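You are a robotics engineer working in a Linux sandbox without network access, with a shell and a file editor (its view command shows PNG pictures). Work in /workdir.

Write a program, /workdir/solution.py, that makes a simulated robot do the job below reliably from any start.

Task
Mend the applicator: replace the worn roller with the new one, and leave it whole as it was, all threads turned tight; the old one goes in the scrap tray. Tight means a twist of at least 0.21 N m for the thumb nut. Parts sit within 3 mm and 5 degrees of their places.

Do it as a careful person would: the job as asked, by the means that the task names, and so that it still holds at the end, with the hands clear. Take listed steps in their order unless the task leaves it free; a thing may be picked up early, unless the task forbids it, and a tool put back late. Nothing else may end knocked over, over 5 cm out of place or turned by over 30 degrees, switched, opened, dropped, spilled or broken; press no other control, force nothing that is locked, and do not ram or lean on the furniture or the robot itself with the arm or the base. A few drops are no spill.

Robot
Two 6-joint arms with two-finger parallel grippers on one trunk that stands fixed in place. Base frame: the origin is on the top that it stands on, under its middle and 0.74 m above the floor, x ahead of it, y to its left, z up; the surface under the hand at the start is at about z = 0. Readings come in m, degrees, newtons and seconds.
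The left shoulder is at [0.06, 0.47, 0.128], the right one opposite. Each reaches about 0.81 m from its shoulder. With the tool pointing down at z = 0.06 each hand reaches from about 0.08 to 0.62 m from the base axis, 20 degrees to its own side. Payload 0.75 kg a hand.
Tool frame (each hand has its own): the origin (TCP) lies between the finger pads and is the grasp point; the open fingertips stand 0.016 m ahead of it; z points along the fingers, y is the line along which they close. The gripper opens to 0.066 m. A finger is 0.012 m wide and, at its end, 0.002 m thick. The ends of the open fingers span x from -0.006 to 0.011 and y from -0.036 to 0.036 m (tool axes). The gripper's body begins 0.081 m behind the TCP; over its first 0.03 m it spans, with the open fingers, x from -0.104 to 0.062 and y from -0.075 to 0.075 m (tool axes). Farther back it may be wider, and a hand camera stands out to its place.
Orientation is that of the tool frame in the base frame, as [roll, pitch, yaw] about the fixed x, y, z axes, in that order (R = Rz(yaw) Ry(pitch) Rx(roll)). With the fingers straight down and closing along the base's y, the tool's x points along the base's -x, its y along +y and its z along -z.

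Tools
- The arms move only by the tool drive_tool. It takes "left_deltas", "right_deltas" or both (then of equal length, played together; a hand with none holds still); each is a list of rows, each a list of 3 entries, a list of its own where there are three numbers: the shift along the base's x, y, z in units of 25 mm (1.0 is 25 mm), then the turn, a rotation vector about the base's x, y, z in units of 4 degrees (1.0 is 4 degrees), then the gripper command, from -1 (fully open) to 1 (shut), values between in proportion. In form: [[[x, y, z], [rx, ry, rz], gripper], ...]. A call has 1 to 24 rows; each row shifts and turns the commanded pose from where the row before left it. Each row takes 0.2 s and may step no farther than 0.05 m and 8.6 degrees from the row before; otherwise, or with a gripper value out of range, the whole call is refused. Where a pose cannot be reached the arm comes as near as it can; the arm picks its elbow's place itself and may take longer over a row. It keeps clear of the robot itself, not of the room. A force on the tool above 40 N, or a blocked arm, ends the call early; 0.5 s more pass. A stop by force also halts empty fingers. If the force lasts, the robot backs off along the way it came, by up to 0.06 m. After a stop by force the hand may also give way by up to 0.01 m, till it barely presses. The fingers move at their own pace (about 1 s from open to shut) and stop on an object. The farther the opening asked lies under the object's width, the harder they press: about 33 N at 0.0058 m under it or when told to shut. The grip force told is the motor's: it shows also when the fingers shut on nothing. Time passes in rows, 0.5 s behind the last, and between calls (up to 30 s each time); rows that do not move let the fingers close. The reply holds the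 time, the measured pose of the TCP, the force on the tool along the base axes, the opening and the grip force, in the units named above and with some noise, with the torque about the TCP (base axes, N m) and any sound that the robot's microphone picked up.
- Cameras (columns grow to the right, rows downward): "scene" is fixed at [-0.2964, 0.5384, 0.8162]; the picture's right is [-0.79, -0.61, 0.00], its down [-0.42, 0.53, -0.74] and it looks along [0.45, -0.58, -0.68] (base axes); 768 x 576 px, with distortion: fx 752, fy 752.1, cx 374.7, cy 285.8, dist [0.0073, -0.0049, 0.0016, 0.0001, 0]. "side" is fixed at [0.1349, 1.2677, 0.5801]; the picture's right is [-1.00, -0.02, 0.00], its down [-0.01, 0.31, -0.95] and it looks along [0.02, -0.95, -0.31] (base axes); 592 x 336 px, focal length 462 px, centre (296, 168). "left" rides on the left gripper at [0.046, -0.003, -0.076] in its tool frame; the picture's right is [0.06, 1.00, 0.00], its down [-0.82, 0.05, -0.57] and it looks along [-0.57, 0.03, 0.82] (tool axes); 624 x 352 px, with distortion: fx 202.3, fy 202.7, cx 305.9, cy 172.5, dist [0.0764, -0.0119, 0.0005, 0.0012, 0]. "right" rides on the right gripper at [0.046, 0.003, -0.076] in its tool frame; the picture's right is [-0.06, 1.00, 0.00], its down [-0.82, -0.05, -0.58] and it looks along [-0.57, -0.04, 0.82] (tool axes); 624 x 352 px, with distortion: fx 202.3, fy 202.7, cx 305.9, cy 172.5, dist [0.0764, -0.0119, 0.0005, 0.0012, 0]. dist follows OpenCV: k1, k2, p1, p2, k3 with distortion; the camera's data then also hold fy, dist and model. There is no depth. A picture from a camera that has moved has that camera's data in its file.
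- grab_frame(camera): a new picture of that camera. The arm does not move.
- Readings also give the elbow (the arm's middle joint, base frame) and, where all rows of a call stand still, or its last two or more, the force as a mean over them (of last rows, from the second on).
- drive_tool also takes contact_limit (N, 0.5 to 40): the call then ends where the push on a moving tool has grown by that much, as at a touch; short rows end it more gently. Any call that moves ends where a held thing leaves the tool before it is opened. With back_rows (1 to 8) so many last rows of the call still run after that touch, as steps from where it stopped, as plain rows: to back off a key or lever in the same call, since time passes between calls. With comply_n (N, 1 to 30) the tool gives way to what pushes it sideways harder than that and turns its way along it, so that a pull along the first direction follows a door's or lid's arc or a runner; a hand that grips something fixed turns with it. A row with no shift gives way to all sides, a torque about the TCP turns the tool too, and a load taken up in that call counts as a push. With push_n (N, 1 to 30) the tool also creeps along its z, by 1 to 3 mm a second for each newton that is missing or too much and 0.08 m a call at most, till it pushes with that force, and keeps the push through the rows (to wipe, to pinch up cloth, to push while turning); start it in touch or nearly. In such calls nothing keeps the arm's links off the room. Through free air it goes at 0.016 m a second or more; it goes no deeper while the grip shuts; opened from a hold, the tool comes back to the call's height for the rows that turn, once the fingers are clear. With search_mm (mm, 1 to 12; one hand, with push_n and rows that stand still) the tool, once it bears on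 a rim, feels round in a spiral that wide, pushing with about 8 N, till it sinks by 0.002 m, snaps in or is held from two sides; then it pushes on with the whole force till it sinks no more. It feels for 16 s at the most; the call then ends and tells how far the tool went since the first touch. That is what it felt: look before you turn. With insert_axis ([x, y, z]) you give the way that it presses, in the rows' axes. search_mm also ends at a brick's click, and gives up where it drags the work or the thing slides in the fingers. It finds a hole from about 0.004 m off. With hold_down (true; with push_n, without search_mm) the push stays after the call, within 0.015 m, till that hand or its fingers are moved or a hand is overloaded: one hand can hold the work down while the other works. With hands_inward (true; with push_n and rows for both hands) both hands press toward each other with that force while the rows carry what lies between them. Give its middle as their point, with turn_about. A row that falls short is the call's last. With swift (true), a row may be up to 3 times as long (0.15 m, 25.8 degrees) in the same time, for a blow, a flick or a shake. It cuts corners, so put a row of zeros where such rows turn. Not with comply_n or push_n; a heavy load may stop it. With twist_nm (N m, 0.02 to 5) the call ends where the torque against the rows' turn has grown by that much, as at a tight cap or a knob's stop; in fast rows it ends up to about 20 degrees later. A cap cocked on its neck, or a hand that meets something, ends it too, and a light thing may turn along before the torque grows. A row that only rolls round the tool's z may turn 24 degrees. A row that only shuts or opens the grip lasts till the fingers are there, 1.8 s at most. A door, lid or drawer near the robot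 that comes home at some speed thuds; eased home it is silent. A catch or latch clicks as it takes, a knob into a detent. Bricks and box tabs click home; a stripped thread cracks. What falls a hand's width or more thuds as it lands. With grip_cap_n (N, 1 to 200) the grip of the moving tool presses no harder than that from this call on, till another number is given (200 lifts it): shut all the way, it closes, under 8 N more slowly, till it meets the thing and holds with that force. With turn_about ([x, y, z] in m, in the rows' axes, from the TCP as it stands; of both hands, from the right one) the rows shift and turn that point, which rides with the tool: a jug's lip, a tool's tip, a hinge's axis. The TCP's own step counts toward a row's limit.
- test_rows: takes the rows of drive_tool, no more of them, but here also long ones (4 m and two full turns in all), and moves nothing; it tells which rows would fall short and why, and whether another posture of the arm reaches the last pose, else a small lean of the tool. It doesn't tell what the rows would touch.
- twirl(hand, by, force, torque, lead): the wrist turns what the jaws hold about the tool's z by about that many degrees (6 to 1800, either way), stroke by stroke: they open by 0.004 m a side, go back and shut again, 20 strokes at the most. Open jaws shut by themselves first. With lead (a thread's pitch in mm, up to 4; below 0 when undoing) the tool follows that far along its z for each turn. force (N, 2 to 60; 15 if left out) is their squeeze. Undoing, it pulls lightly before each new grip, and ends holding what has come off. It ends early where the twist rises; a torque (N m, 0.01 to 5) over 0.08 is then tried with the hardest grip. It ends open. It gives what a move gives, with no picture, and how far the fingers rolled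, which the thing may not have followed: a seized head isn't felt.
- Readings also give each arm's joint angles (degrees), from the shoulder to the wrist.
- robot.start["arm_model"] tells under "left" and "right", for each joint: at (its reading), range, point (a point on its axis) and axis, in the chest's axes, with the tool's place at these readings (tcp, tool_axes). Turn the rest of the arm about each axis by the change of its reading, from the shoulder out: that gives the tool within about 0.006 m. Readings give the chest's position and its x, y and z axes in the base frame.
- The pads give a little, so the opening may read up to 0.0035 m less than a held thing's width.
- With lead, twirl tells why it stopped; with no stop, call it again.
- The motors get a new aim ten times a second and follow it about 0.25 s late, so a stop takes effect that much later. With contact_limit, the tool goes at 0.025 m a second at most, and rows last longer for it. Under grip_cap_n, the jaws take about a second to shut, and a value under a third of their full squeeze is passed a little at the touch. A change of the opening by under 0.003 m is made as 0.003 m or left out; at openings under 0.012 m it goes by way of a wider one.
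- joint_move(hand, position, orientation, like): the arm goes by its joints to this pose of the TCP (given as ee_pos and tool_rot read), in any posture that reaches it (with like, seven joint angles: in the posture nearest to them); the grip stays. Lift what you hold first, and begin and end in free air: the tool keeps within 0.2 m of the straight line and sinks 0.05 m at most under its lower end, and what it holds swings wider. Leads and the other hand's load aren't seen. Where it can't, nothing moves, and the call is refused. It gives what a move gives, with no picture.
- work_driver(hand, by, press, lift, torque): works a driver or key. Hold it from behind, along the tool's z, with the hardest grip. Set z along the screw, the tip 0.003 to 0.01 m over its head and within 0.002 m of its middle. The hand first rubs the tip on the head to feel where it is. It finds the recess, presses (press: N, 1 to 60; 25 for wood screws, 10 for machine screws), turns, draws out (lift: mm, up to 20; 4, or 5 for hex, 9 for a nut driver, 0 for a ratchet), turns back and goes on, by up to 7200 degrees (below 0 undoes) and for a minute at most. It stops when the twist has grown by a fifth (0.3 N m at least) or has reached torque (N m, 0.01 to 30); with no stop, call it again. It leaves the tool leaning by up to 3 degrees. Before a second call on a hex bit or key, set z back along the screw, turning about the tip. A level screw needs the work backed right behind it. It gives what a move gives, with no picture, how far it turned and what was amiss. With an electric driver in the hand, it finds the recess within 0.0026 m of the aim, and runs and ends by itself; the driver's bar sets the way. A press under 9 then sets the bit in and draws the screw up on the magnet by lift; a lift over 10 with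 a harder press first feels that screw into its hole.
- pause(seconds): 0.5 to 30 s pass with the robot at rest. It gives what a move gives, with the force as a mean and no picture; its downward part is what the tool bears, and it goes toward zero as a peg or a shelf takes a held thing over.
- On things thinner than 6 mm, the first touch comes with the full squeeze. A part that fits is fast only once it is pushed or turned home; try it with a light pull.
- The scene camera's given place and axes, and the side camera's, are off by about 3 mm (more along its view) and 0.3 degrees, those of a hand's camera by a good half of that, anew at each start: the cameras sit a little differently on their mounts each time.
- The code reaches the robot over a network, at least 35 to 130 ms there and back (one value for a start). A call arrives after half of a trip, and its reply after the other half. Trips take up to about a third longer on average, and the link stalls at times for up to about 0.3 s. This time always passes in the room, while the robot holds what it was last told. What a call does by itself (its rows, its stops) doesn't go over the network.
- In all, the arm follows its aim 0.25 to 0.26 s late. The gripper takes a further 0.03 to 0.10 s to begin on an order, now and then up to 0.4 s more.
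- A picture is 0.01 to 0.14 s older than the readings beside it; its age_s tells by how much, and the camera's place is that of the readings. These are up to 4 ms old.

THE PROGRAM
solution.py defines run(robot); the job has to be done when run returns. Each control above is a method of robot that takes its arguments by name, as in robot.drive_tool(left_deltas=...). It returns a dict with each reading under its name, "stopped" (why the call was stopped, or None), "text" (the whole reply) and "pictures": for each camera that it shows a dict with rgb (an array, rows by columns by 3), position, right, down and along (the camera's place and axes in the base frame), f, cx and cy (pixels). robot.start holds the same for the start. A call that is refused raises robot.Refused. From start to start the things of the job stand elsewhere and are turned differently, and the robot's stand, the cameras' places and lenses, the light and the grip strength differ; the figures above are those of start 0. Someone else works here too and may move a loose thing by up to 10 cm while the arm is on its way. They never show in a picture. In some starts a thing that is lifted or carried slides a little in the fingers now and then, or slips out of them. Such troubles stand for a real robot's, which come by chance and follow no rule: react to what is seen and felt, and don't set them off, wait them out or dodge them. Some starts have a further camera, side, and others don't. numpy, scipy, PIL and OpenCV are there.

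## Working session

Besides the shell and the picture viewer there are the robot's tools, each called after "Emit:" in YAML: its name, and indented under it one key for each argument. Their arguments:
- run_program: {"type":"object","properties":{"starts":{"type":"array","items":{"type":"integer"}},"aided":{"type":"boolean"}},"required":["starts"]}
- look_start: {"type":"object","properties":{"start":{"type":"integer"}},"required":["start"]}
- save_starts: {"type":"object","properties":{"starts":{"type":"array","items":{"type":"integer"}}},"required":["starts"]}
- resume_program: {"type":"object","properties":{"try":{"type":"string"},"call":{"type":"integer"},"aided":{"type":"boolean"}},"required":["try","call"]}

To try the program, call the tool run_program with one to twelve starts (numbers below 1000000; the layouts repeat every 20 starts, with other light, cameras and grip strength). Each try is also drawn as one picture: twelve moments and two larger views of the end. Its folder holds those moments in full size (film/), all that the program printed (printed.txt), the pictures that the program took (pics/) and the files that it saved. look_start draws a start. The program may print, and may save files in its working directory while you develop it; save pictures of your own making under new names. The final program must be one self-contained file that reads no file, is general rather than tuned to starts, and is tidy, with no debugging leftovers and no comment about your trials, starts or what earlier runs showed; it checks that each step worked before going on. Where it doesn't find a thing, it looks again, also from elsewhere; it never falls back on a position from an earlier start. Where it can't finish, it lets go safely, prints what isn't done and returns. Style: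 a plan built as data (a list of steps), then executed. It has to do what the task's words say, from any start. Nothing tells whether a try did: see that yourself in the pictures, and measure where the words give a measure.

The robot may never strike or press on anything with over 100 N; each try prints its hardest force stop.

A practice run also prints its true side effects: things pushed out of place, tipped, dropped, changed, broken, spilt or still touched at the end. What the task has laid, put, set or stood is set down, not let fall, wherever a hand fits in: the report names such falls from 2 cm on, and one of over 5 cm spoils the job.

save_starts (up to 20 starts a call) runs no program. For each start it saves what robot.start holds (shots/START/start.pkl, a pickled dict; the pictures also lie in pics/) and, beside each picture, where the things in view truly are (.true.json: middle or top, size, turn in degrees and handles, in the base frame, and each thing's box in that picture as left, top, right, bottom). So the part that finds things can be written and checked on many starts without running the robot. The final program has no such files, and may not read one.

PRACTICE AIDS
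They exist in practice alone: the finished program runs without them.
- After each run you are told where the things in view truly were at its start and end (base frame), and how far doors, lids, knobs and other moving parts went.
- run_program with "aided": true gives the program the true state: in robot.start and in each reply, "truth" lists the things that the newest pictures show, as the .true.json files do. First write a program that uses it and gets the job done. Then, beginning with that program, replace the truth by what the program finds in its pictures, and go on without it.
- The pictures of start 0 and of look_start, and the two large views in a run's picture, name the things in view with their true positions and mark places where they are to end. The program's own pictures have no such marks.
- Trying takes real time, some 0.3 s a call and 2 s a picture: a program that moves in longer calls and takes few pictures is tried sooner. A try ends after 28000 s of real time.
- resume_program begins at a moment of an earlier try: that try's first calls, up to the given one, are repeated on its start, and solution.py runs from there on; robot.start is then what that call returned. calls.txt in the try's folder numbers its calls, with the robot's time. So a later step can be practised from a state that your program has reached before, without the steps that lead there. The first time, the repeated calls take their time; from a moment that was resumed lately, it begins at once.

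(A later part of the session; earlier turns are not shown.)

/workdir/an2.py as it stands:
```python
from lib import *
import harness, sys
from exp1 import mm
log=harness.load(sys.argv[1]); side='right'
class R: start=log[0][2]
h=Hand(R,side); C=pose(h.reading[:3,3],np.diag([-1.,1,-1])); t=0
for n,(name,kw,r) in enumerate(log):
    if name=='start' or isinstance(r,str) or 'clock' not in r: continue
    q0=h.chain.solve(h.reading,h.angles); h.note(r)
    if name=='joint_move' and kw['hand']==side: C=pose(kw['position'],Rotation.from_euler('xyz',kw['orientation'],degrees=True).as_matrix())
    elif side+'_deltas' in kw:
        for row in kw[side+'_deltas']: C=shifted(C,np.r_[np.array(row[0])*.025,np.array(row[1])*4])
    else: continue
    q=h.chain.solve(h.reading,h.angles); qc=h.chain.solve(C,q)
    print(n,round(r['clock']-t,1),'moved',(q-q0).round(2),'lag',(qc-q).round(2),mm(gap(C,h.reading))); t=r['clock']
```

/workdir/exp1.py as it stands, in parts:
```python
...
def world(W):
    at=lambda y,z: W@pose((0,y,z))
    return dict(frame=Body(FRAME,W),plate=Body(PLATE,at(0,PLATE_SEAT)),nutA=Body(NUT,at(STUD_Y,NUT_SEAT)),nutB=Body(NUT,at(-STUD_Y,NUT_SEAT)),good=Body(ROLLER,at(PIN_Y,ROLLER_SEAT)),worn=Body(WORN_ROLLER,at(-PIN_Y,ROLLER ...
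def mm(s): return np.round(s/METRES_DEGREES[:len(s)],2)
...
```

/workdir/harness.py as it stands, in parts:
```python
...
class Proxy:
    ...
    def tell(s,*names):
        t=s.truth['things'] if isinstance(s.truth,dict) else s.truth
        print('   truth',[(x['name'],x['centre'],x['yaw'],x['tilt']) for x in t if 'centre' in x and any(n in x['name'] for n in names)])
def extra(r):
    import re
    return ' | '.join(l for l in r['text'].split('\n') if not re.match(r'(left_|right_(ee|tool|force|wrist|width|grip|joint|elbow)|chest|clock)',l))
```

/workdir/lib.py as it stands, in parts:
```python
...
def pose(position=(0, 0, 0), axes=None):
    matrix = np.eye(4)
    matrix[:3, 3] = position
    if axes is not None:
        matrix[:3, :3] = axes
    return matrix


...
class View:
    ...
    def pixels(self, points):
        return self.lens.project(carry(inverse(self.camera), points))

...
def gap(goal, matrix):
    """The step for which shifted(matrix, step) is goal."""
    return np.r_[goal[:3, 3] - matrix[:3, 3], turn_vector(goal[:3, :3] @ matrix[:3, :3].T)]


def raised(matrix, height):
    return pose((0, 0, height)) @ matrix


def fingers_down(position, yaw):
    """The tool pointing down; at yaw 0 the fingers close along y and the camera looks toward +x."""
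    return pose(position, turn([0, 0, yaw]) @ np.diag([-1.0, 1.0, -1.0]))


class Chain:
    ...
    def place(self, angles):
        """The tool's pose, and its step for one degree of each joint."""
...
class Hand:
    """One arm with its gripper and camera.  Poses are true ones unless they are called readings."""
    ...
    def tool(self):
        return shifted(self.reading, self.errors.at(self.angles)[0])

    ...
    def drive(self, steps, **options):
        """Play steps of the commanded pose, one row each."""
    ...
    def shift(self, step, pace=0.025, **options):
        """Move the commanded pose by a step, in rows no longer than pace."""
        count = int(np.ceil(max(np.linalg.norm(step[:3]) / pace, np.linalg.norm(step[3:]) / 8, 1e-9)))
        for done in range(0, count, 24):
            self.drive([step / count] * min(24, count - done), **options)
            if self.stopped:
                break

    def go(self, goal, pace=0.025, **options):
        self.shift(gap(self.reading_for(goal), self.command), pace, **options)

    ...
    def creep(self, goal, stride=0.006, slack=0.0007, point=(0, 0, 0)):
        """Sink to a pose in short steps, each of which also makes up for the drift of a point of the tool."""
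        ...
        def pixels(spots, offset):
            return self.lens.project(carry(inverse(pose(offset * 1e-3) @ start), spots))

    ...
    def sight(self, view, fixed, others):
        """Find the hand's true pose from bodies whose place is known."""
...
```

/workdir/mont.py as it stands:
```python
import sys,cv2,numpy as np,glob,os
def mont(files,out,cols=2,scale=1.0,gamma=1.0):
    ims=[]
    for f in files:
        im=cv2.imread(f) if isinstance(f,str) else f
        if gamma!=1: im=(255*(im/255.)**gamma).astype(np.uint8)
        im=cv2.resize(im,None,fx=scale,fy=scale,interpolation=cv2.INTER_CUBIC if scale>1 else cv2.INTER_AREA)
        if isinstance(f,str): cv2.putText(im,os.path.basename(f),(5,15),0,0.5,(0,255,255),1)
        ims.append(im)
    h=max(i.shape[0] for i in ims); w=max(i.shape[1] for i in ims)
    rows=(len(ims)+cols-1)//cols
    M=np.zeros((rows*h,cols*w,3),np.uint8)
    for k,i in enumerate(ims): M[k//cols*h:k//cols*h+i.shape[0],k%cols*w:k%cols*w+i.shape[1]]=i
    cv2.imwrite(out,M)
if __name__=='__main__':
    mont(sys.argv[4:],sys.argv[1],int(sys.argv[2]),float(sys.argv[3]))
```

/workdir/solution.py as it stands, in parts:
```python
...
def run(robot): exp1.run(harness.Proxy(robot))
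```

```bash
cd /workdir && ls -la --time-style=full-iso runs/005_start0 runs/005_start10 runs/005_start0/pics runs/005_start10/pics | head -80; cat runs/005_start0/printed.txt | tail -30; cat runs/005_start0/calls.txt | cut -c1-150
```

```text
runs/005_start0:
total 7000
drwxr-xr-x 4 agent agent    4096 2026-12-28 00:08:54.560480335 +0000 .
drwxr-xr-x 7 agent agent    4096 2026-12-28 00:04:29.356491665 +0000 ..
-rw-r--r-- 1 agent agent     656 1970-01-01 00:00:00.000000000 +0000 calls.txt
drwxr-xr-x 2 agent agent    4096 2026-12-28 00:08:54.548480335 +0000 film
-rw-r--r-- 1 agent agent 1134489 1970-01-01 00:00:00.000000000 +0000 film.png
-rw-r--r-- 1 agent agent 6003759 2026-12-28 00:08:05.880482414 +0000 log.pkl
drwxr-xr-x 2 agent agent    4096 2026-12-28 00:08:05.872812254 +0000 pics
-rw-r--r-- 1 agent agent    3348 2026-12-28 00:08:06.316482396 +0000 printed.txt
-rw-r--r-- 1 agent agent     110 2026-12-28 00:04:29.361885063 +0000 solution.py

runs/005_start0/pics:
total 2784
drwxr-xr-x 2 agent agent   4096 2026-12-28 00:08:05.872812254 +0000 .
drwxr-xr-x 4 agent agent   4096 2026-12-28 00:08:54.560480335 +0000 ..
-rw-r--r-- 1 agent agent    276 1970-01-01 00:00:00.000000000 +0000 000_left.json
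-rw-r--r-- 1 agent agent 253110 1970-01-01 00:00:00.000000000 +0000 000_left.png
-rw-r--r-- 1 agent agent    277 1970-01-01 00:00:00.000000000 +0000 000_right.json
-rw-r--r-- 1 agent agent 332546 1970-01-01 00:00:00.000000000 +0000 000_right.png
-rw-r--r-- 1 agent agent    277 1970-01-01 00:00:00.000000000 +0000 000_scene.json
-rw-r--r-- 1 agent agent 620799 1970-01-01 00:00:00.000000000 +0000 000_scene.png
-rw-r--r-- 1 agent agent    199 1970-01-01 00:00:00.000000000 +0000 000_side.json
-rw-r--r-- 1 agent agent 287697 1970-01-01 00:00:00.000000000 +0000 000_side.png
-rw-r--r-- 1 agent agent    277 1970-01-01 00:00:00.000000000 +0000 003_right.json
-rw-r--r-- 1 agent agent 334889 1970-01-01 00:00:00.000000000 +0000 003_right.png
-rw-r--r-- 1 agent agent    279 1970-01-01 00:00:00.000000000 +0000 007_right.json
-rw-r--r-- 1 agent agent 319352 1970-01-01 00:00:00.000000000 +0000 007_right.png
-rw-r--r-- 1 agent agent    276 1970-01-01 00:00:00.000000000 +0000 040_right.json
-rw-r--r-- 1 agent agent 324745 1970-01-01 00:00:00.000000000 +0000 040_right.png
-rw-r--r-- 1 agent agent    277 1970-01-01 00:00:00.000000000 +0000 042_right.json
-rw-r--r-- 1 agent agent 322155 1970-01-01 00:00:00.000000000 +0000 042_right.png

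runs/005_start10:
total 5496
drwxr-xr-x 4 agent agent    4096 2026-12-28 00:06:14.308487181 +0000 .
drwxr-xr-x 7 agent agent    4096 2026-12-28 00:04:29.356491665 +0000 ..
-rw-r--r-- 1 agent agent     379 1970-01-01 00:00:00.000000000 +0000 calls.txt
drwxr-xr-x 2 agent agent    4096 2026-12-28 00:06:14.300487181 +0000 film
-rw-r--r-- 1 agent agent  970535 1970-01-01 00:00:00.000000000 +0000 film.png
-rw-r--r-- 1 agent agent 4626497 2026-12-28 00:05:42.110027525 +0000 log.pkl
drwxr-xr-x 2 agent agent    4096 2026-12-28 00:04:54.239255489 +0000 pics
-rw-r--r-- 1 agent agent    1332 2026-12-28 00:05:42.110027525 +0000 printed.txt
-rw-r--r-- 1 agent agent     110 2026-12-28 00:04:28.838948268 +0000 solution.py

runs/005_start10/pics:
total 2084
drwxr-xr-x 2 agent agent   4096 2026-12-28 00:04:54.239255489 +0000 .
drwxr-xr-x 4 agent agent   4096 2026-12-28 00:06:14.308487181 +0000 ..
-rw-r--r-- 1 agent agent    276 1970-01-01 00:00:00.000000000 +0000 000_left.json
-rw-r--r-- 1 agent agent 264999 1970-01-01 00:00:00.000000000 +0000 000_left.png
-rw-r--r-- 1 agent agent    278 1970-01-01 00:00:00.000000000 +0000 000_right.json
-rw-r--r-- 1 agent agent 296216 1970-01-01 00:00:00.000000000 +0000 000_right.png
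-rw-r--r-- 1 agent agent    276 1970-01-01 00:00:00.000000000 +0000 000_scene.json
-rw-r--r-- 1 agent agent 584792 1970-01-01 00:00:00.000000000 +0000 000_scene.png
-rw-r--r-- 1 agent agent    197 1970-01-01 00:00:00.000000000 +0000 000_side.json
-rw-r--r-- 1 agent agent 309455 1970-01-01 00:00:00.000000000 +0000 000_side.png
-rw-r--r-- 1 agent agent    278 1970-01-01 00:00:00.000000000 +0000 003_right.json
-rw-r--r-- 1 agent agent 316128 1970-01-01 00:00:00.000000000 +0000 003_right.png
-rw-r--r-- 1 agent agent    276 1970-01-01 00:00:00.000000000 +0000 009_right.json
-rw-r--r-- 1 agent agent 315501 1970-01-01 00:00:00.000000000 +0000 009_right.png
2 swing t 3.0 tool [ 180.5 -199.   214.5] tilt [-0.4 -1.2] q6 65.9 lag [-0.5 -1.   5.5  1.2 -0.4 -0.1] w 0.0659 F [2.6 3.9 1.7] T -0.01  
3 look 879 0.96 jump [-4.8  -5.44  1.39  0.51  3.94 -2.28]
5 b t 7.8 tool [ 179.46 -265.62  130.05] tilt [ 0.  -0.3] q6 165.3 lag [ 0.5  0.6 -1.6  0.2  0.   0. ] w 0.0659 F [-1.   0.8  1.8] T 0.01  
6 look 292 0.97 jump [ 1.97  0.83 -0.75  0.05 -0.18 -0.03]
10 d t 12.2 tool [ 179.59 -264.38  109.01] tilt [ 0.1 -0.1] q6 165.8 lag [-0.5  0.8 -0.4  0.2  0.1  0.2] w 0.045 F [ 0.8 -0.4  2.2] T 0.01  
11 turn t 16.0 tool [ 180.32 -264.9   109.15] tilt [ 0.2 -0.2] q6 -164.0 lag [-1.3  1.1  0.9  0.3  0.1  0.4] w 0.0277 F [2.1 0.7 4.4] T -0.01  
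12 back t 20.1 tool [ 178.48 -264.37  108.15] tilt [-0.  -0.3] q6 165.3 lag [ 0.6  0.8  1.7  0.4 -0.1 -0.4] w 0.0446 F [ 0.4 -0.3  0.8] T 0.02  
13 turn t 24.2 tool [ 180.54 -264.48  109.37] tilt [ 0.2 -0.2] q6 -164.3 lag [-1.5  0.7  1.8  0.3  0.1  0.2] w 0.0277 F [-0.1 -0.2  0. ] T -0.03  
14 back t 28.2 tool [ 178.69 -265.75  108.51] tilt [-0.4 -0.5] q6 165.2 lag [ 0.3  2.3  2.5  0.7 -0.4  0. ] w 0.0446 F [ 1.2  1.8 -0.3] T 0.03  
15 turn t 32.4 tool [ 179.24 -265.85  109.71] tilt [ 0.  -0.7] q6 -163.9 lag [-0.3  2.1  2.7  0.8 -0.1  0.5] w 0.0295 F [1.6 2.3 0.1] T -0.04  
16 back t 36.4 tool [ 177.37 -265.27  109.77] tilt [-0.3 -0.8] q6 165.7 lag [ 1.6  1.7  2.4  0.9 -0.3 -0.2] w 0.0446 F [ 0.7  0.1 -0.5] T -0.02  
17 turn t 40.3 tool [ 179.11 -265.95  110.81] tilt [-0.1 -0.8] q6 -164.1 lag [-0.2  2.2  2.7  0.8 -0.1  0.4] w 0.0292 F [-0.9 -0.9  3.7] T -0.06  
18 back t 44.1 tool [ 178.44 -265.24  110.66] tilt [-0.2 -0.6] q6 165.0 lag [ 0.5  1.7  2.6  0.8 -0.3 -0.6] w 0.045 F [ 0.   0.2 -0.9] T 0.0  
19 turn t 48.5 tool [ 179.17 -265.84  112.31] tilt [-0.1 -0.8] q6 -164.0 lag [-0.3  2.1  2.4  0.8 -0.1  0.4] w 0.0274 F [ 0.2 -0.1 -2.4] T -0.05  
20 pull t 49.3 tool [ 178.33 -266.68  115.18] tilt [-0.6 -1.4] q6 -164.5 lag [ 0.4  3.  11.6  1.5 -0.6 -0. ] w 0.0277 F [  7.    9.1 -34.9] T 0.07  
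22 back t 54.0 tool [ 178.15 -263.76  113.76] tilt [-0.2 -0.3] q6 165.4 lag [ 0.8  0.2  0.6  0.4 -0.2 -0.3] w 0.0446 F [0.9 0.8 0.8] T -0.04  
23 turn t 58.1 tool [ 180.72 -264.02  114.83] tilt [ 0.4 -0.1] q6 -164.0 lag [-1.8  0.2  0.9  0.2  0.3  0.4] w 0.0281 F [ 2.9  3.2 -3.6] T -0.03  
24 pull t 58.9 tool [ 179.63 -265.54  118.02] tilt [-0.2 -1.1] q6 -164.7 lag [-0.9  1.8  9.8  1.3 -0.2 -0.2] w 0.0277 F [  7.1  10.2 -31.2] T 0.09  
26 back t 63.6 tool [ 179.2  -264.39  114.98] tilt [-0.2 -0.3] q6 164.6 lag [-0.3  0.9  0.6  0.5 -0.2 -0.8] w 0.0446 F [-0.3  1.8  0.5] T 0.02  
27 turn t 67.6 tool [ 179.91 -265.3   116.22] tilt [-0.1 -0.5] q6 -164.3 lag [-1.1  1.6  0.7  0.6 -0.1  0.4] w 0.0292 F [ 0.9 -0.5  0. ] T -0.04  
28 pull t 68.4 tool [ 177.43 -268.01  123.97] tilt [-0.6 -1. ] q6 -164.6 lag [ 1.1  4.4  5.   1.2 -0.5  0.2] w 0.0292 F [ 0.7  0.3 -3.1] T 0.0  
29 up t 72.5 tool [ 180.23 -266.01  153.87] tilt [-0.7 -1.1] q6 -30.3 lag [-0.2  1.1  6.2  1.2 -0.7 -0.1] w 0.0292 F [-0.2 -0.6 -3. ] T -0.03  
30 look 524 0.95 jump [ 0.43  0.49  0.08 -0.02  0.22 -0.02]
   truth [('thumb nut', [0.18, -0.035, 0.097], -90.0, 0), ('thumb nut', [0.181, -0.265, 0.143], -98.0, 1)]
32 look 334 0.91 jump [ 0.09  0.55  0.38  0.13  0.09 -0.05]
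   truth [('thumb nut', [0.18, -0.035, 0.097], -90.0, 0), ('thumb nut', [0.212, -0.284, 0.129], 172.0, 1)]
1 1.6 s joint_move
2 3.0 s joint_move
3 3.1 s grab_frame
4 6.8 s drive_tool
5 7.8 s drive_tool
6 8.0 s grab_frame
7 9.7 s drive_tool
8 10.5 s drive_tool
9 11.3 s drive_tool
10 12.2 s drive_tool
11 16.0 s drive_tool
12 20.1 s drive_tool
13 24.2 s drive_tool
14 28.2 s drive_tool
15 32.4 s drive_tool
16 36.4 s drive_tool
17 40.3 s drive_tool
18 44.1 s drive_tool
19 48.5 s drive_tool
20 49.3 s drive_tool
21 50.1 s drive_tool
22 54.0 s drive_tool
23 58.1 s drive_tool
24 58.9 s drive_tool
25 59.7 s drive_tool
26 63.6 s drive_tool
27 67.6 s drive_tool
28 68.4 s drive_tool
29 72.5 s drive_tool
30 72.6 s grab_frame
31 76.0 s drive_tool
32 76.1 s grab_frame
```

```bash
cd /workdir && python3 an2.py runs/005_start0; python3 an2.py runs/005_start10
```

```text
2 3.0 moved [27.58 -9.07 17.77 -0.01 -8.3  27.69] lag [-0.07 -1.09  0.02  0.12 -0.19  0.02] [-0.5 -1.   5.5  1.2 -0.4 -0.1]
4 3.8 moved [ -3.55  -9.04  19.82  -3.72 -12.27  99.38] lag [-0.66 -0.81  0.16  0.11 -0.3  -0.21] [ 2.   -1.39  2.6   0.87 -0.34 -0.45]
5 1.0 moved [-0.5   0.9   4.42 -0.03 -6.03 -0.02] lag [-0.15  0.12  0.21  0.14 -0.56 -0.19] [ 0.48  0.62 -1.57  0.25  0.03  0.03]
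7 1.9 moved [-0.16  0.38  1.35  0.06 -1.71 -0.08] lag [ 0.23 -0.   -0.13  0.13 -0.13  0.14] [-0.66  1.71  0.63  0.3  -0.02  0.04]
8 0.8 moved [ 0.14  0.19  0.77  0.03 -1.14  0.1 ] lag [ 0.41  0.34 -0.12  0.13 -0.32  0.35] [-1.12  2.56 -0.87  0.16  0.06  0.03]
9 0.8 moved [ 0.31  0.89  0.67  0.05 -1.52  0.38] lag [ 0.28  0.07 -0.09  0.09 -0.09  0.15] [-0.91  1.47  0.13  0.15  0.03  0.09]
10 0.9 moved [ 0.04 -0.05  0.17 -0.   -0.12  0.05] lag [ 0.08  0.05  0.03  0.14 -0.21 -0.17] [-0.48  0.84 -0.38  0.16  0.07  0.21]
11 3.8 moved [  -0.1     0.09   -0.05   -0.15    0.04 -329.8 ] lag [ 0.19 -0.14 -0.07  0.27  0.01 -0.37] [-1.28  1.14  0.87  0.27  0.13  0.45]
12 4.1 moved [  0.32   0.08   0.09   0.17   0.05 329.39] lag [-0.13 -0.23 -0.15  0.13 -0.04  0.21] [ 0.62  0.84  1.67  0.44 -0.09 -0.39]
13 4.1 moved [  -0.32   -0.02   -0.18   -0.17   -0.03 -329.6 ] lag [ 0.19 -0.3  -0.12  0.27  0.24 -0.19] [-1.48  0.74  1.81  0.27  0.13  0.25]
14 4.0 moved [ -0.08   0.02   0.11   0.4    0.46 329.48] lag [ 0.26 -0.33 -0.22 -0.1  -0.23  0.31] [ 0.32  2.34  2.51  0.67 -0.45  0.01]
15 4.2 moved [   0.24   -0.03   -0.16   -0.47    0.16 -329.13] lag [ 0.03 -0.4  -0.21  0.34 -0.14 -0.56] [-0.28  2.14  2.66  0.77 -0.06  0.46]
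16 4.0 moved [  0.31  -0.01  -0.06   0.2    0.27 329.55] lag [-0.28 -0.39 -0.15  0.16 -0.41 -0.13] [ 1.62  1.74  2.36  0.91 -0.29 -0.19]
17 3.9 moved [  -0.32   -0.06   -0.11   -0.17    0.06 -329.7 ] lag [ 0.05 -0.43 -0.19  0.31 -0.21 -0.43] [-0.18  2.24  2.7   0.85 -0.12  0.36]
18 3.8 moved [  0.06  -0.01  -0.02   0.2    0.01 329.02] lag [-0.02 -0.43 -0.17  0.14 -0.22  0.53] [ 0.52  1.74  2.6   0.81 -0.27 -0.59]
19 4.4 moved [  -0.07   -0.1    -0.2    -0.19    0.32 -329.06] lag [ 0.06 -0.43 -0.12  0.31 -0.29 -0.41] [-0.28  2.14  2.35  0.85 -0.12  0.36]
20 0.8 moved [-0.03  0.07 -0.65  0.15  1.35 -0.57] lag [ 0.09 -1.45 -1.12  0.23  0.96 -0.01] [ 0.42  3.04 11.55  1.51 -0.58 -0.04]
21 0.8 moved [ 0.08 -0.2   0.2  -0.09 -0.28  0.13] lag [ 0.01 -0.3   0.33  0.25 -1.35  0.03] [ 0.52  3.04 -0.35  1.29 -0.38 -0.04]
22 3.9 moved [  0.16  -0.06   0.25   0.26  -1.06 329.87] lag [-0.16 -0.24  0.08  0.02 -0.29  0.14] [ 0.82  0.24  0.65  0.42 -0.19 -0.29]
23 4.1 moved [  -0.23   -0.11   -0.07   -0.44   -0.23 -329.39] lag [ 0.08 -0.22 -0.01  0.43  0.2  -0.46] [-1.78  0.24  0.89  0.19  0.34  0.36]
24 0.8 moved [ 0.01  0.2  -0.83  0.06  1.82 -0.73] lag [ 0.07 -1.37 -0.83  0.44  0.97  0.09] [-0.88  1.84  9.79  1.28 -0.23 -0.24]
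25 0.8 moved [-0.03 -0.17  0.17  0.05 -0.22 -0.04] lag [ 0.1  -0.26  0.65  0.33 -1.41  0.3 ] [-0.78  1.94 -2.11  1.07 -0.18 -0.24]
26 3.9 moved [ -0.04  -0.     0.55   0.32  -1.06 329.35] lag [ 0.13 -0.26  0.11  0.03 -0.35  0.93] [-0.28  0.94  0.59  0.52 -0.21 -0.79]
27 4.0 moved [  -0.15   -0.07   -0.14   -0.13    0.29 -328.87] lag [ 0.29 -0.28  0.09  0.15 -0.39 -0.2 ] [-1.08  1.64  0.74  0.57 -0.14  0.45]
28 0.8 moved [ 0.09 -0.84 -0.87  0.14  2.4  -0.3 ] lag [ 0.2  -0.38 -0.7   0.07 -0.2  -0.07] [ 1.12  4.44  5.04  1.16 -0.53  0.25]
29 4.1 moved [ -0.4   -1.07  -5.09  -0.03   6.17 134.19] lag [ 0.19 -1.07 -0.33 -0.03  0.07  0.3 ] [-0.23  1.06  6.25  1.18 -0.66 -0.11]
31 3.5 moved [-8.47  0.36  2.28 -0.36 -3.52 81.02] lag [ 0.14 -0.51  0.57  0.09 -0.46  0.83] [-1.57 -0.54 -0.74  0.42 -0.18 -0.68]
2 4.5 moved [ 58.78  -1.03  15.9    0.18 -14.29  58.79] lag [ 0.17 -1.17  0.15 -0.06 -0.34  0.17] [-0.9 -1.   4.9  1.3 -0.4 -0. ]
6 3.0 moved [  6.35  31.18 -26.49  -0.5   -6.52   6.92] lag [ 0.07 -0.29 -0.77  0.21 -0.01  0.07] [-0.8   3.25  6.27  1.08  0.05 -0.02]
7 1.0 moved [-0.03  1.15  3.31  0.06 -4.95 -0.01] lag [ 0.1  -0.39  0.18  0.14 -0.36  0.08] [-1.2   0.57  2.15  0.58  0.06 -0.01]
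9 1.4 moved [ 0.06  0.2   0.67  0.01 -0.96  0.17] lag [ 0.2  -0.41  0.42  0.18 -0.75 -0.03] [-2.03  0.93  1.05  0.74  0.06  0.19]
10 0.8 moved [ 0.26  0.1   1.34  0.05 -1.83  0.05] lag [ 0.03 -0.32  0.    0.17 -0.24 -0.16] [-0.66  0.99  2.55  0.58  0.08  0.15]
11 0.8 moved [ 0.03  0.31  0.35  0.02 -0.75 -0.27] lag [-0.18 -0.37  0.38  0.19 -0.57 -0.11] [ 0.85  0.14  1.05  0.59  0.09 -0.12]
12 0.8 moved [-0.3   0.01  0.45  0.02 -0.55 -0.1 ] lag [-0.1  -0.47  0.36  0.2  -0.44 -0.06] [ 0.16 -0.11  1.86  0.57  0.1  -0.1 ]
13 0.8 moved [-0.03  0.04  0.16  0.08 -0.08  0.15] lag [-0.   -0.64  0.25  0.13 -0.32 -0.1 ] [-0.39  0.15  3.77  0.72  0.01  0.06]
14 0.8 moved [ 0.01 -0.03  0.08 -0.   -0.05  0.11] lag [ 0.07 -0.73 -0.03  0.12 -0.04 -0.24] [-0.84  0.62  5.89  0.81 -0.01  0.27]
15 0.9 moved [ 0.04 -0.01 -0.01  0.07  0.33 -0.28] lag [ 0.09 -0.81 -0.3   0.06 -0.08 -0.07] [-0.59  2.08  7.89  1.19 -0.12  0.14]
16 2.8 moved [   0.08    0.05   -0.13   -0.07   -0.23 -179.4 ] lag [ 0.05 -0.91 -0.22  0.03  0.23 -0.6 ] [-0.39  0.58  8.19  0.89 -0.12  0.64]
17 2.7 moved [ -0.01  -0.05   0.11   0.1    0.05 179.36] lag [ 0.02 -0.85 -0.35  0.03  0.2  -0.03] [-0.09  1.28  8.39  0.99 -0.12  0.04]
18 2.8 moved [  -0.02   -0.03   -0.05   -0.19   -0.14 -179.27] lag [ 0.09 -0.87 -0.34  0.12  0.42 -0.69] [-0.99  0.58  8.49  0.79 -0.02  0.74]
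19 2.7 moved [  0.04   0.01  -0.04   0.05   0.44 179.43] lag [ 0.   -0.86 -0.33  0.16  0.01 -0.19] [-0.29  1.88  8.39  1.19 -0.02  0.15]
```

```bash
cd /workdir && python3 mont.py view/m.png 1 2 runs/005_start0/pics/040_right.png runs/005_start0/pics/042_right.png
```

```text
(no output)
```

View /workdir/view/m.png

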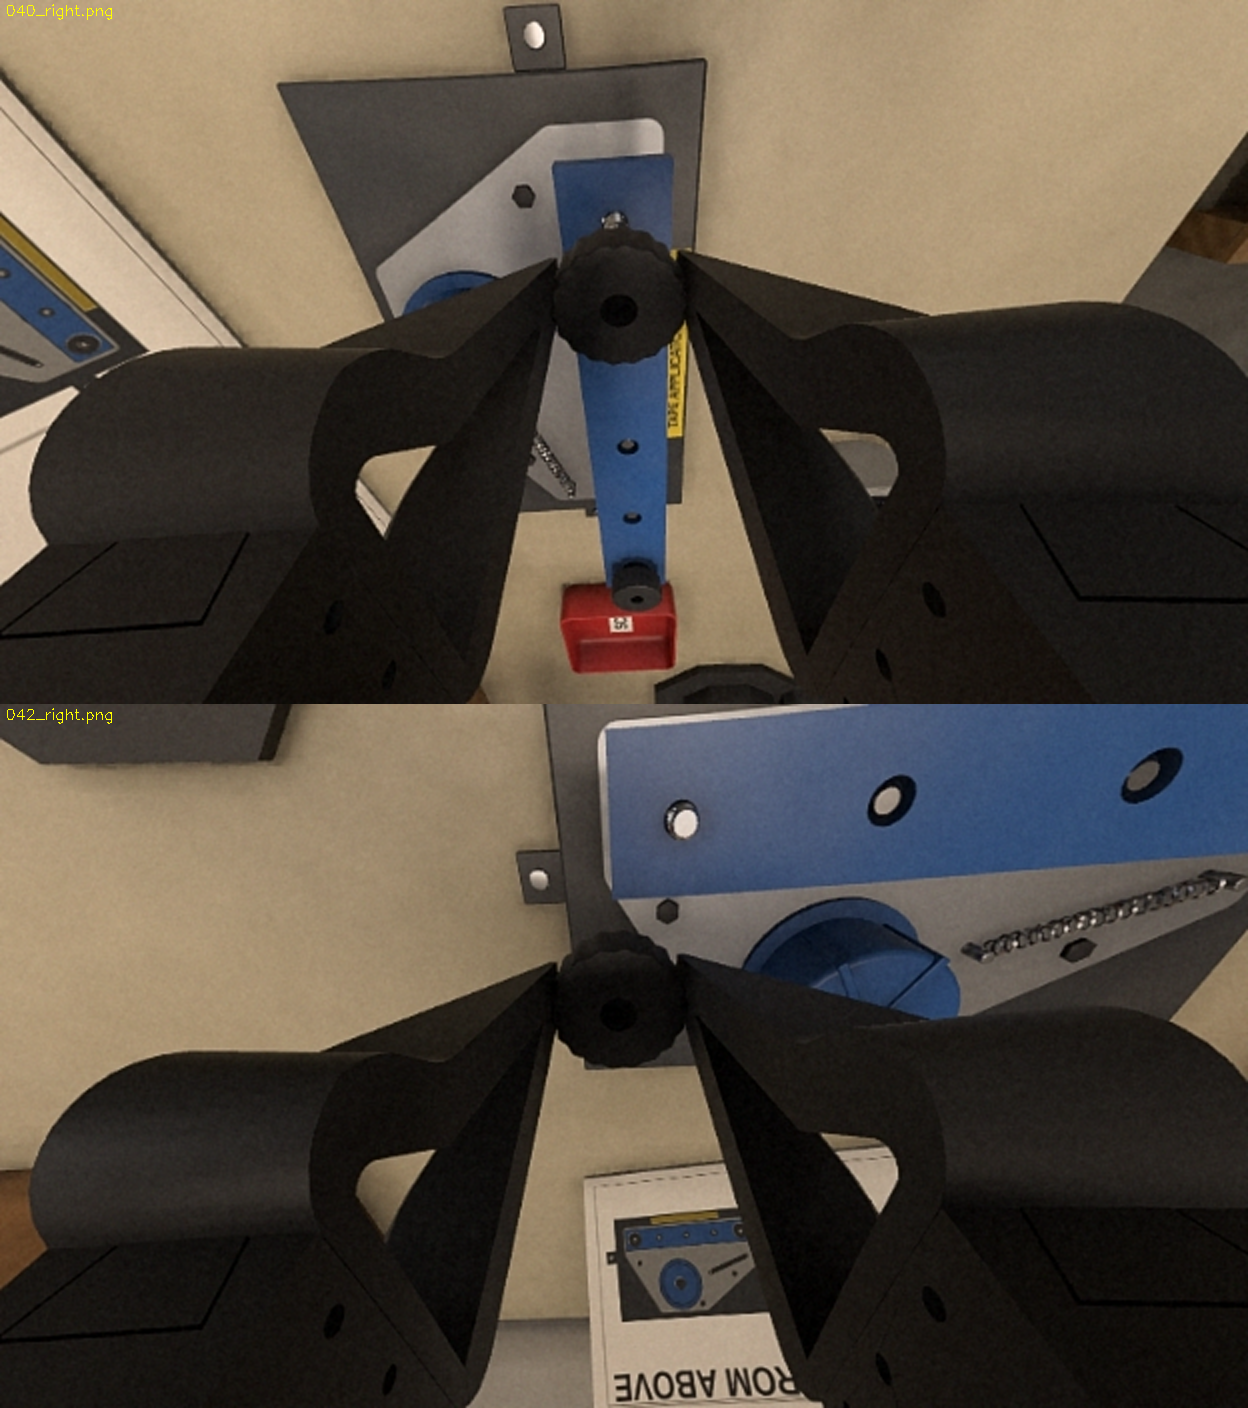

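```bash
cd /workdir && python3 mont.py view/m.png 2 1.3 start0/pics/000_scene.png runs/005_start0/pics/000_right.png runs/005_start10/pics/000_scene.png runs/005_start10/pics/000_right.png; cat shots/0/pics/000_scene.true.json | head -c 3000; ls runs/005_start0/film
```

```text
{"time_s": 0.0, "things": [{"name": "side plate", "centre": [0.18, -0.15, 0.083], "size": [0.27, 0.04, 0.01], "yaw": -90.0, "tilt": 0, "foot_top_z": [0.078, 0.088], "box": [338, 221, 468, 325]}, {"name": "roller", "centre": [0.18, -0.09, 0.047], "size": [0.042, 0.042, 0.056], "yaw": -90.0, "tilt": 0, "foot_top_z": [0.019, 0.075], "box": [368, 293, 397, 329]}, {"name": "brass guide", "centre": [0.18, -0.15, 0.047], "size": [0.021, 0.021, 0.056], "yaw": -90.0, "tilt": 0, "foot_top_z": [0.019, 0.075], "box": [399, 278, 414, 302]}, {"name": "roller", "centre": [0.332, 0.112, 0.028], "size": [0.042, 0.042, 0.056], "yaw": 179.0, "tilt": 0, "foot_top_z": [0.0, 0.056], "box": [191, 324, 227, 371]}, {"name": "thumb nut", "centre": [0.18, -0.035, 0.097], "size": [0.031, 0.031, 0.018], "yaw": -90.0, "tilt": 0, "foot_top_z": [0.088, 0.106], "box": [347, 289, 370, 311]}, {"name": "thumb nut", "centre": [0.18, -0.265, 0.097], "size": [0.031, 0.031, 0.018], "yaw": -90.0, "tilt": 0, "foot_top_z": [0.088, 0.106], "box": [441, 211, 461, 229]}, {"name": "worn roller", "centre": [0.18, -0.21, 0.047], "size": [0.042, 0.042, 0.056], "yaw": -90.0, "tilt": 0, "foot_top_z": [0.019, 0.075], "box": [415, 252, 443, 285]}, {"name": "scrap tray", "top": [0.2, 0.215, 0.004], "size": [0.12, 0.11], "yaw": -90.0}, {"name": "taped stock carton", "centre": [0.53, 0.36, 0.05], "size": [0.3, 0.26, 0.1], "yaw": -92.0, "tilt": 0, "foot_top_z": [0.0, 0.1], "box": [-22, 253, 125, 422]}, {"name": "leaflet", "centre": [0.507, -0.101, 0.133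], "size": [0.42, 0.193, 0.265], "yaw": -82.0, "tilt": 0, "foot_top_z": [0.0, 0.265], "box": [77, 38, 346, 335]}, {"name": "scrap tray", "centre": [0.2, 0.215, 0.018], "size": [0.13, 0.12, 0.035], "yaw": -90.0, "tilt": 0, "foot_top_z": [0.0, 0.035], "box": [152, 388, 290, 512]}]}00_0s.png
01_7s.png
02_12s.png
03_20s.png
04_28s.png
05_36s.png
06_44s.png
07_49s.png
08_58s.png
09_64s.png
10_72s.png
11_76s.png
```

View /workdir/view/m.png

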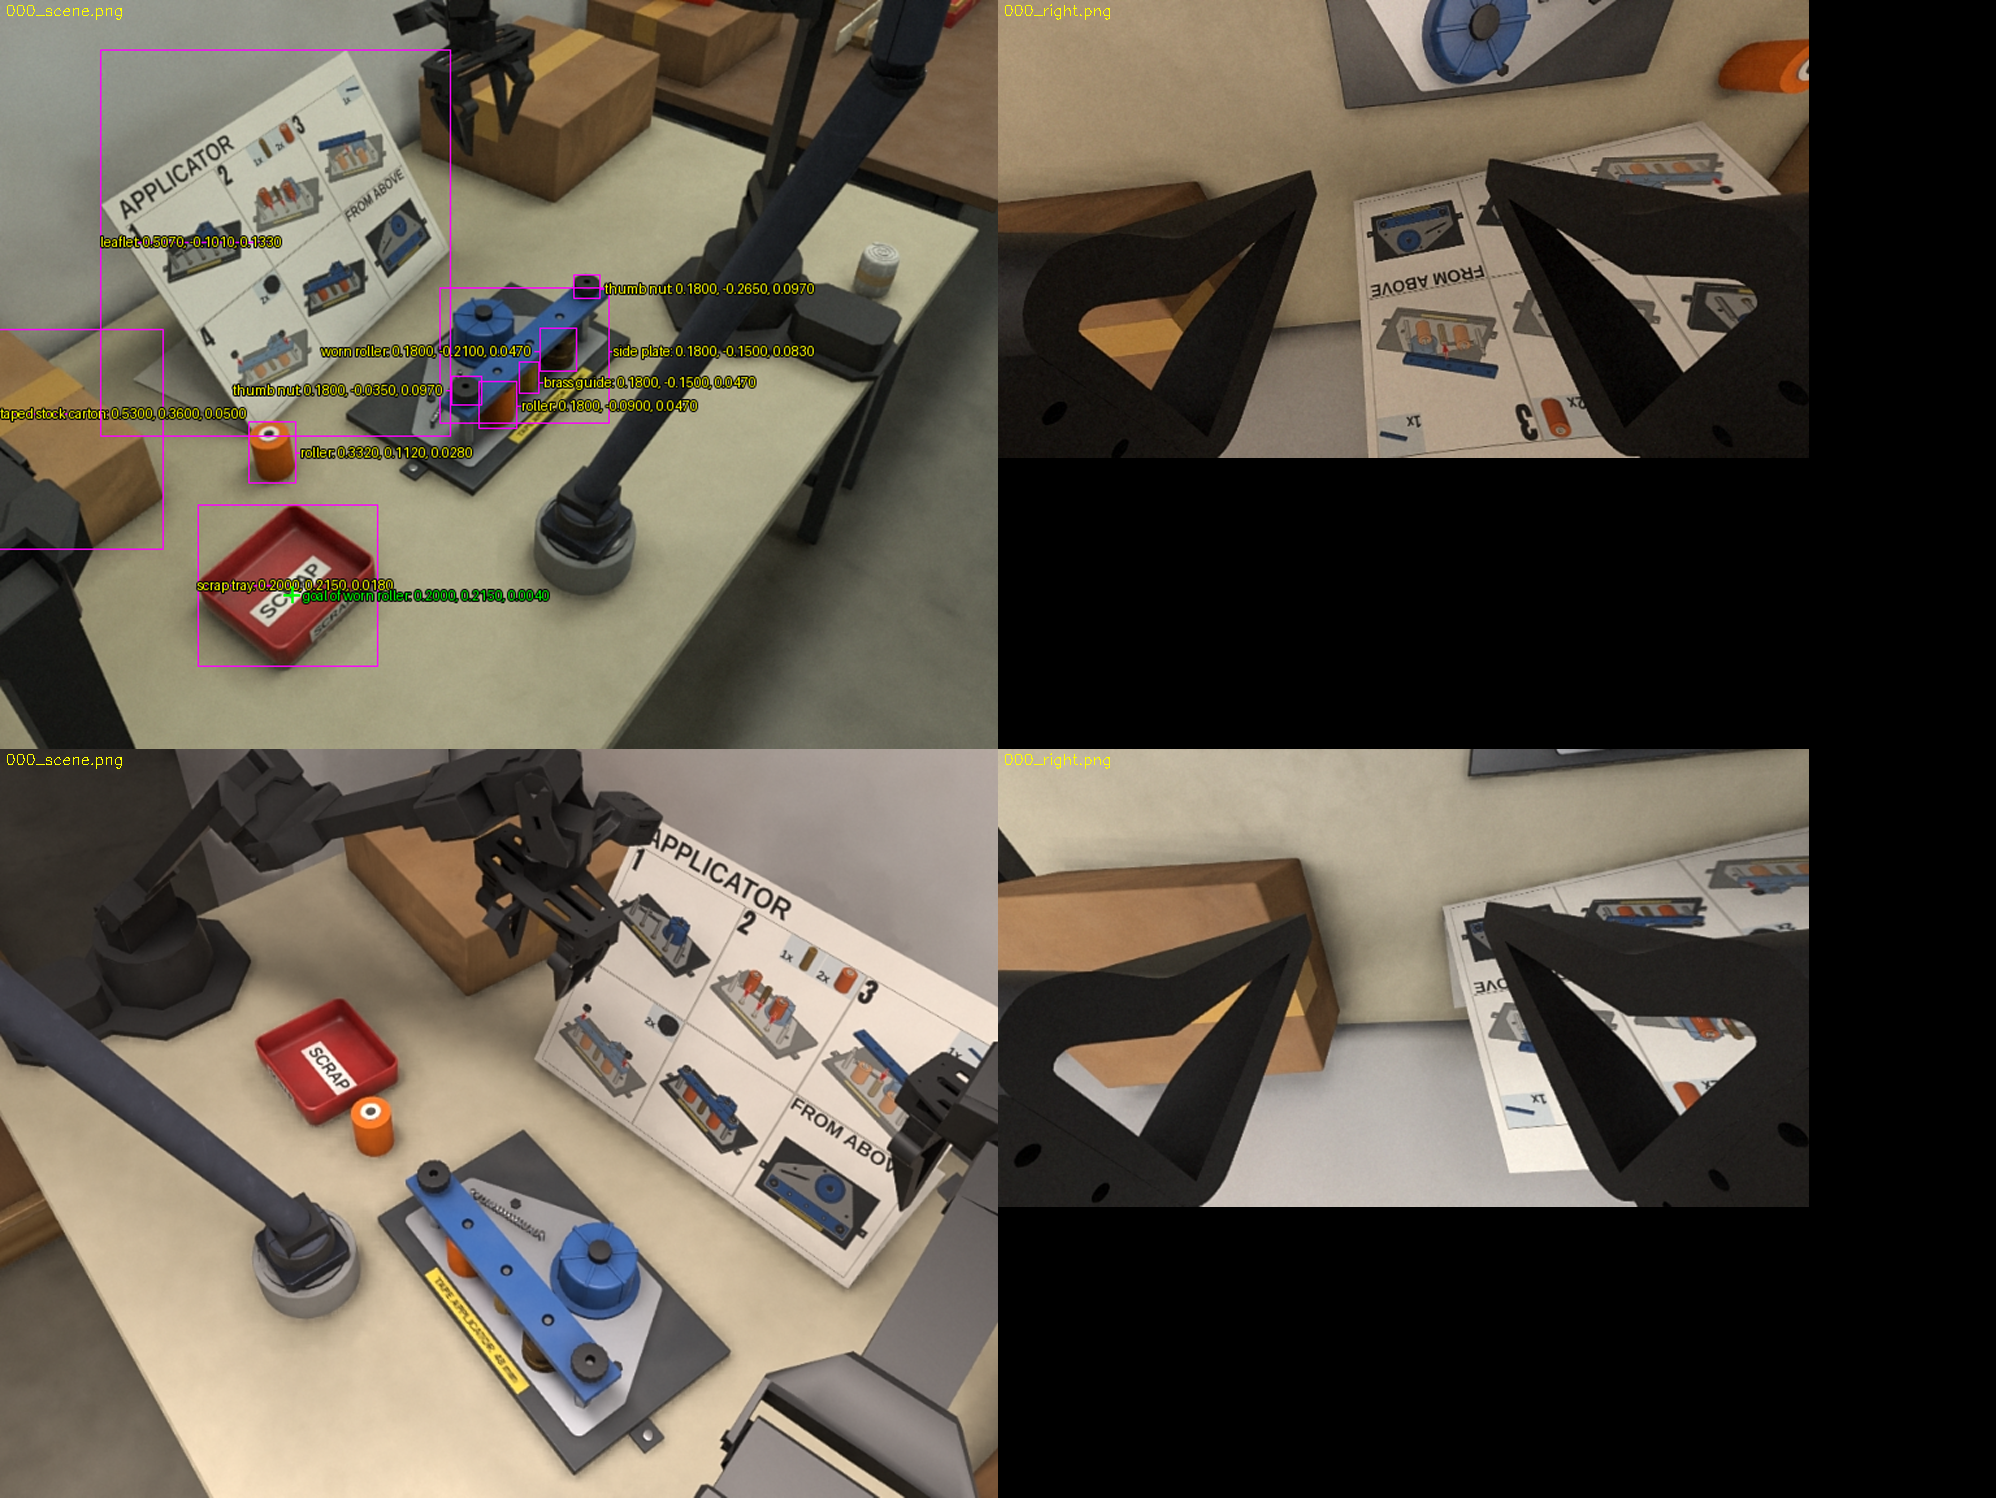

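```bash
cd /workdir && cat > t1.py <<'E'
from lib import *
import harness, exp1, sys, os, io, contextlib
from mont import mont
views=[]
ov=Hand.view
def view(s):
    v=ov(s); views.append((v,s.tool,s.mount)); return v
Hand.view=view
p=harness.Proxy(None,'runs/005_start0',32)
with contextlib.redirect_stdout(io.StringIO()): exp1.run(p)
import pickle; pickle.dump(views,open('v5.pkl','wb'))
ims=[]
for v,t,m in views[2:]:
    for y in (-0.265,-0.21,-0.15):
        c=v.pixels(np.array([0.18,y,0.09])); S=12
        M=np.array([[S,0,300-S*c[0]],[0,S,300-S*c[1]]])
        im=cv2.warpAffine((np.clip(v.rgb*0.7,0,1)**0.7*255).astype(np.uint8)[...,::-1],M,(600,600),flags=cv2.INTER_CUBIC)
        def circ(z,r,col):
            a=np.linspace(0,6.283,24); P=v.pixels(np.c_[0.18+r*np.cos(a),y+r*np.sin(a),a*0+z])@M[:,:2].T+M[:,2]
            for q in P: cv2.circle(im,tuple(np.rint(q).astype(int)),1,col,-1)
        if y==-0.265: circ(0.088,0.004,(0,255,0)); circ(0.096,0.004,(0,0,255)); circ(0.1,0.004,(0,255,255))
        else: circ(0.088,0.0056,(0,255,0)); circ(0.084,0.004,(0,0,255))
        ims.append(im)
mont(ims,'view/m.png',3,0.9)
E
python3 t1.py
```

```text
(no output)
```

View /workdir/view/m.png

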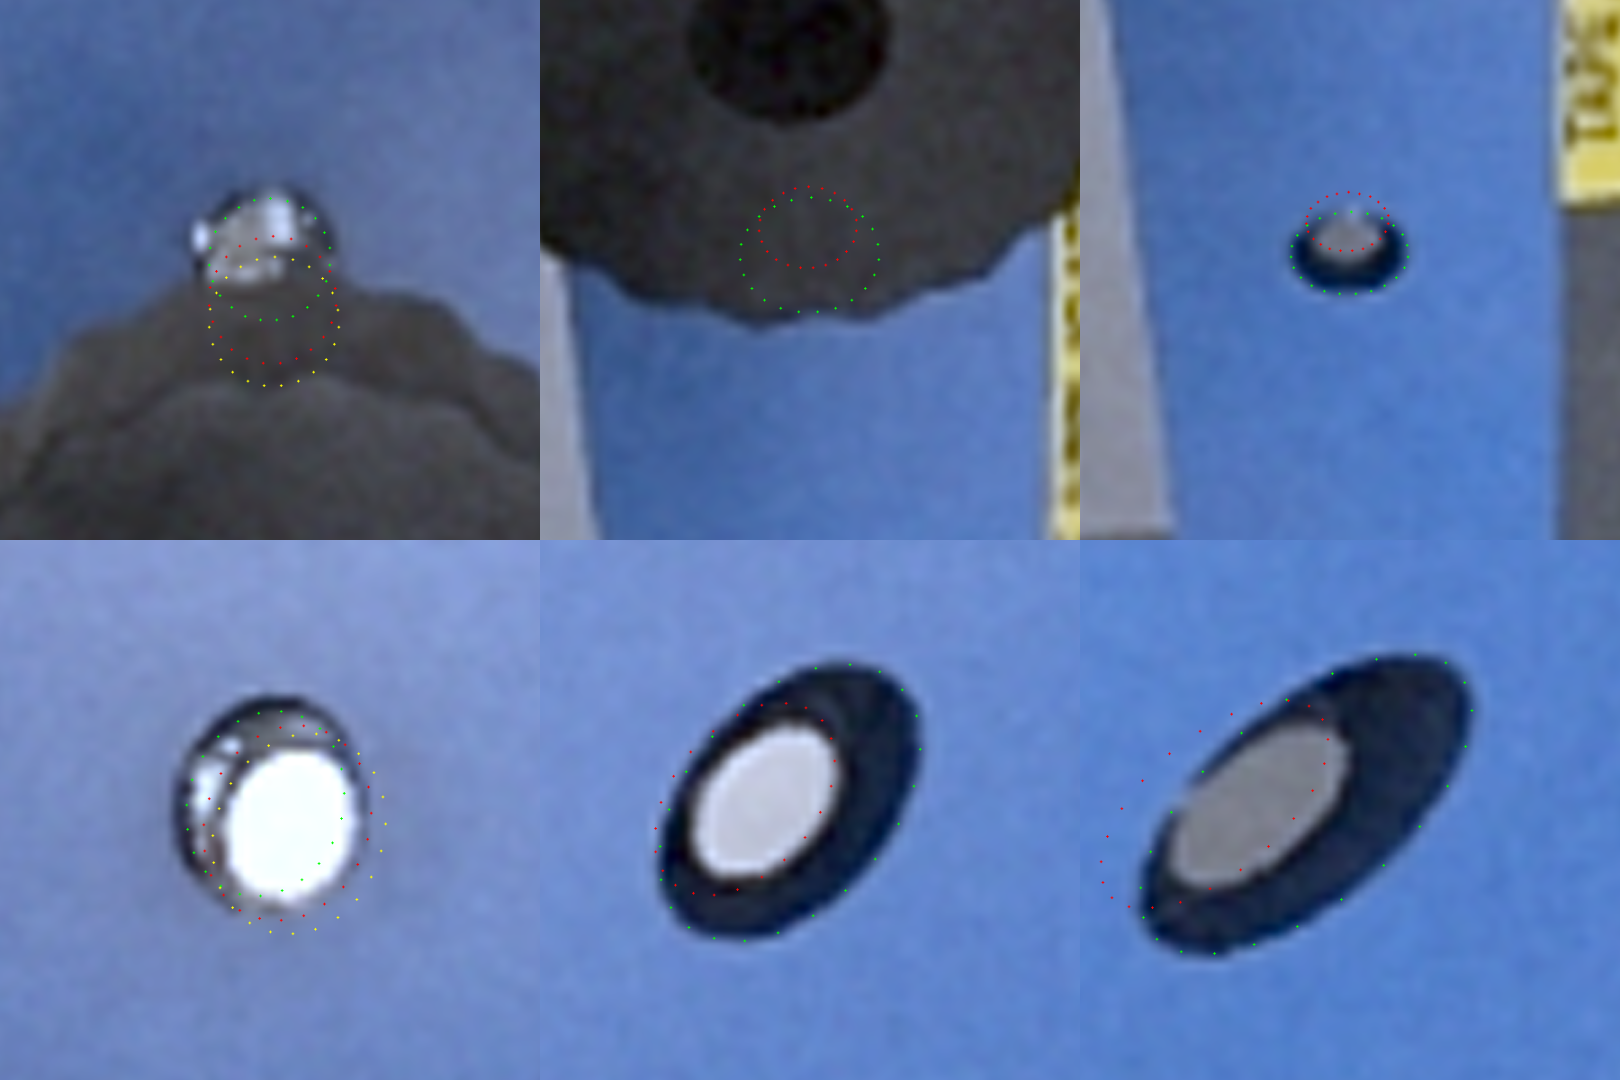

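```bash
cd /workdir && cat > exp2.py <<'E'
from lib import *
import exp1, harness, io, contextlib
from exp1 import mm, world
from harness import extra
def restore(robot):
    hands={}
    oi=Hand.__init__
    def init(s,r,side): oi(s,r,side); hands[side]=s
    Hand.__init__=init
    with contextlib.redirect_stdout(io.StringIO()): exp1.run(robot)
    Hand.__init__=oi
    return hands['right'],hands['left']
def run(robot):
    h,L=restore(robot); X=0.18; W=pose((X,-0.15,0)); B=world(W)
    def st(tag): print(robot.n,tag,'t',robot.last.get('clock'),'tool',mm(h.tool[:3,3]),'tilt',np.round(h.tool[:2,2]*57.3,1),'q6',h.angles[5],'lag',mm(gap(h.command,h.reading)).round(1),'w',h.width,'F',h.force,'T',h.torque[2],h.stopped or '',extra(robot.last))
    def look(names):
        v=h.view(); t0=h.tool
        f=h.sight(v,[B[n] for n in names],[B[n] for n in B if n not in names])
        print(robot.n,'look',f.edges,round(f.share,2),'jump',mm(gap(h.tool,t0))); return v
    def roll(angle,rise,grip,**o):
        h.grip=grip; n=int(np.ceil(abs(angle)/23.9)); ax=-h.command[:3,2]
        h.drive([np.zeros(6)]+[np.r_[0,0,rise,ax*angle]/n]*n,**o)
    y=-0.265; q1=np.degrees(np.arctan2(y+0.47,X-0.06))
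    rng=np.random.default_rng(0)
    h.go(fingers_down((X,y,0.15),90)); st('free')
    off=np.zeros(6)
    for k in range(40):
        J=h.chain.place(h.angles)[1]
        d=rng.choice([-1,1],6)*rng.choice([0.1,0.2,0.3,0.5,0.9],6) if k%3==0 else np.sign(d)*rng.choice([0.1,0.2,0.3,0.5],6)
        d=np.where(np.abs(off+d)>1.6,-d,d); off+=d
        h.drive([J@d])
    G=fingers_down((X,y,0.096+0.020+0.002),q1+165)
    h.go(raised(G,0.03)); st('a'); h.go(raised(G,0.012)); st('b'); look(['frame','plate']); robot.tell('nut')
    h.creep(G); st('c'); look(['frame','plate']); robot.tell('nut')
    h.drive([np.zeros(6)]*8,push_n=4); st('push'); look(['frame','plate']); robot.tell('nut')
    roll(-330,0,1,push_n=4); st('turn'); look(['frame','plate']); robot.tell('nut')
    h.shift(np.r_[0,0,0.008,0,0,0]); st('pull'); look(['frame','plate']); robot.tell('nut')
E
cat > solution.py <<'E'
import sys; sys.path.insert(0,'/workdir')
import harness, exp2
def run(robot): exp2.run(harness.Proxy(robot,'/workdir/runs/005_start0',32))
E
```

```text
(no output)
```

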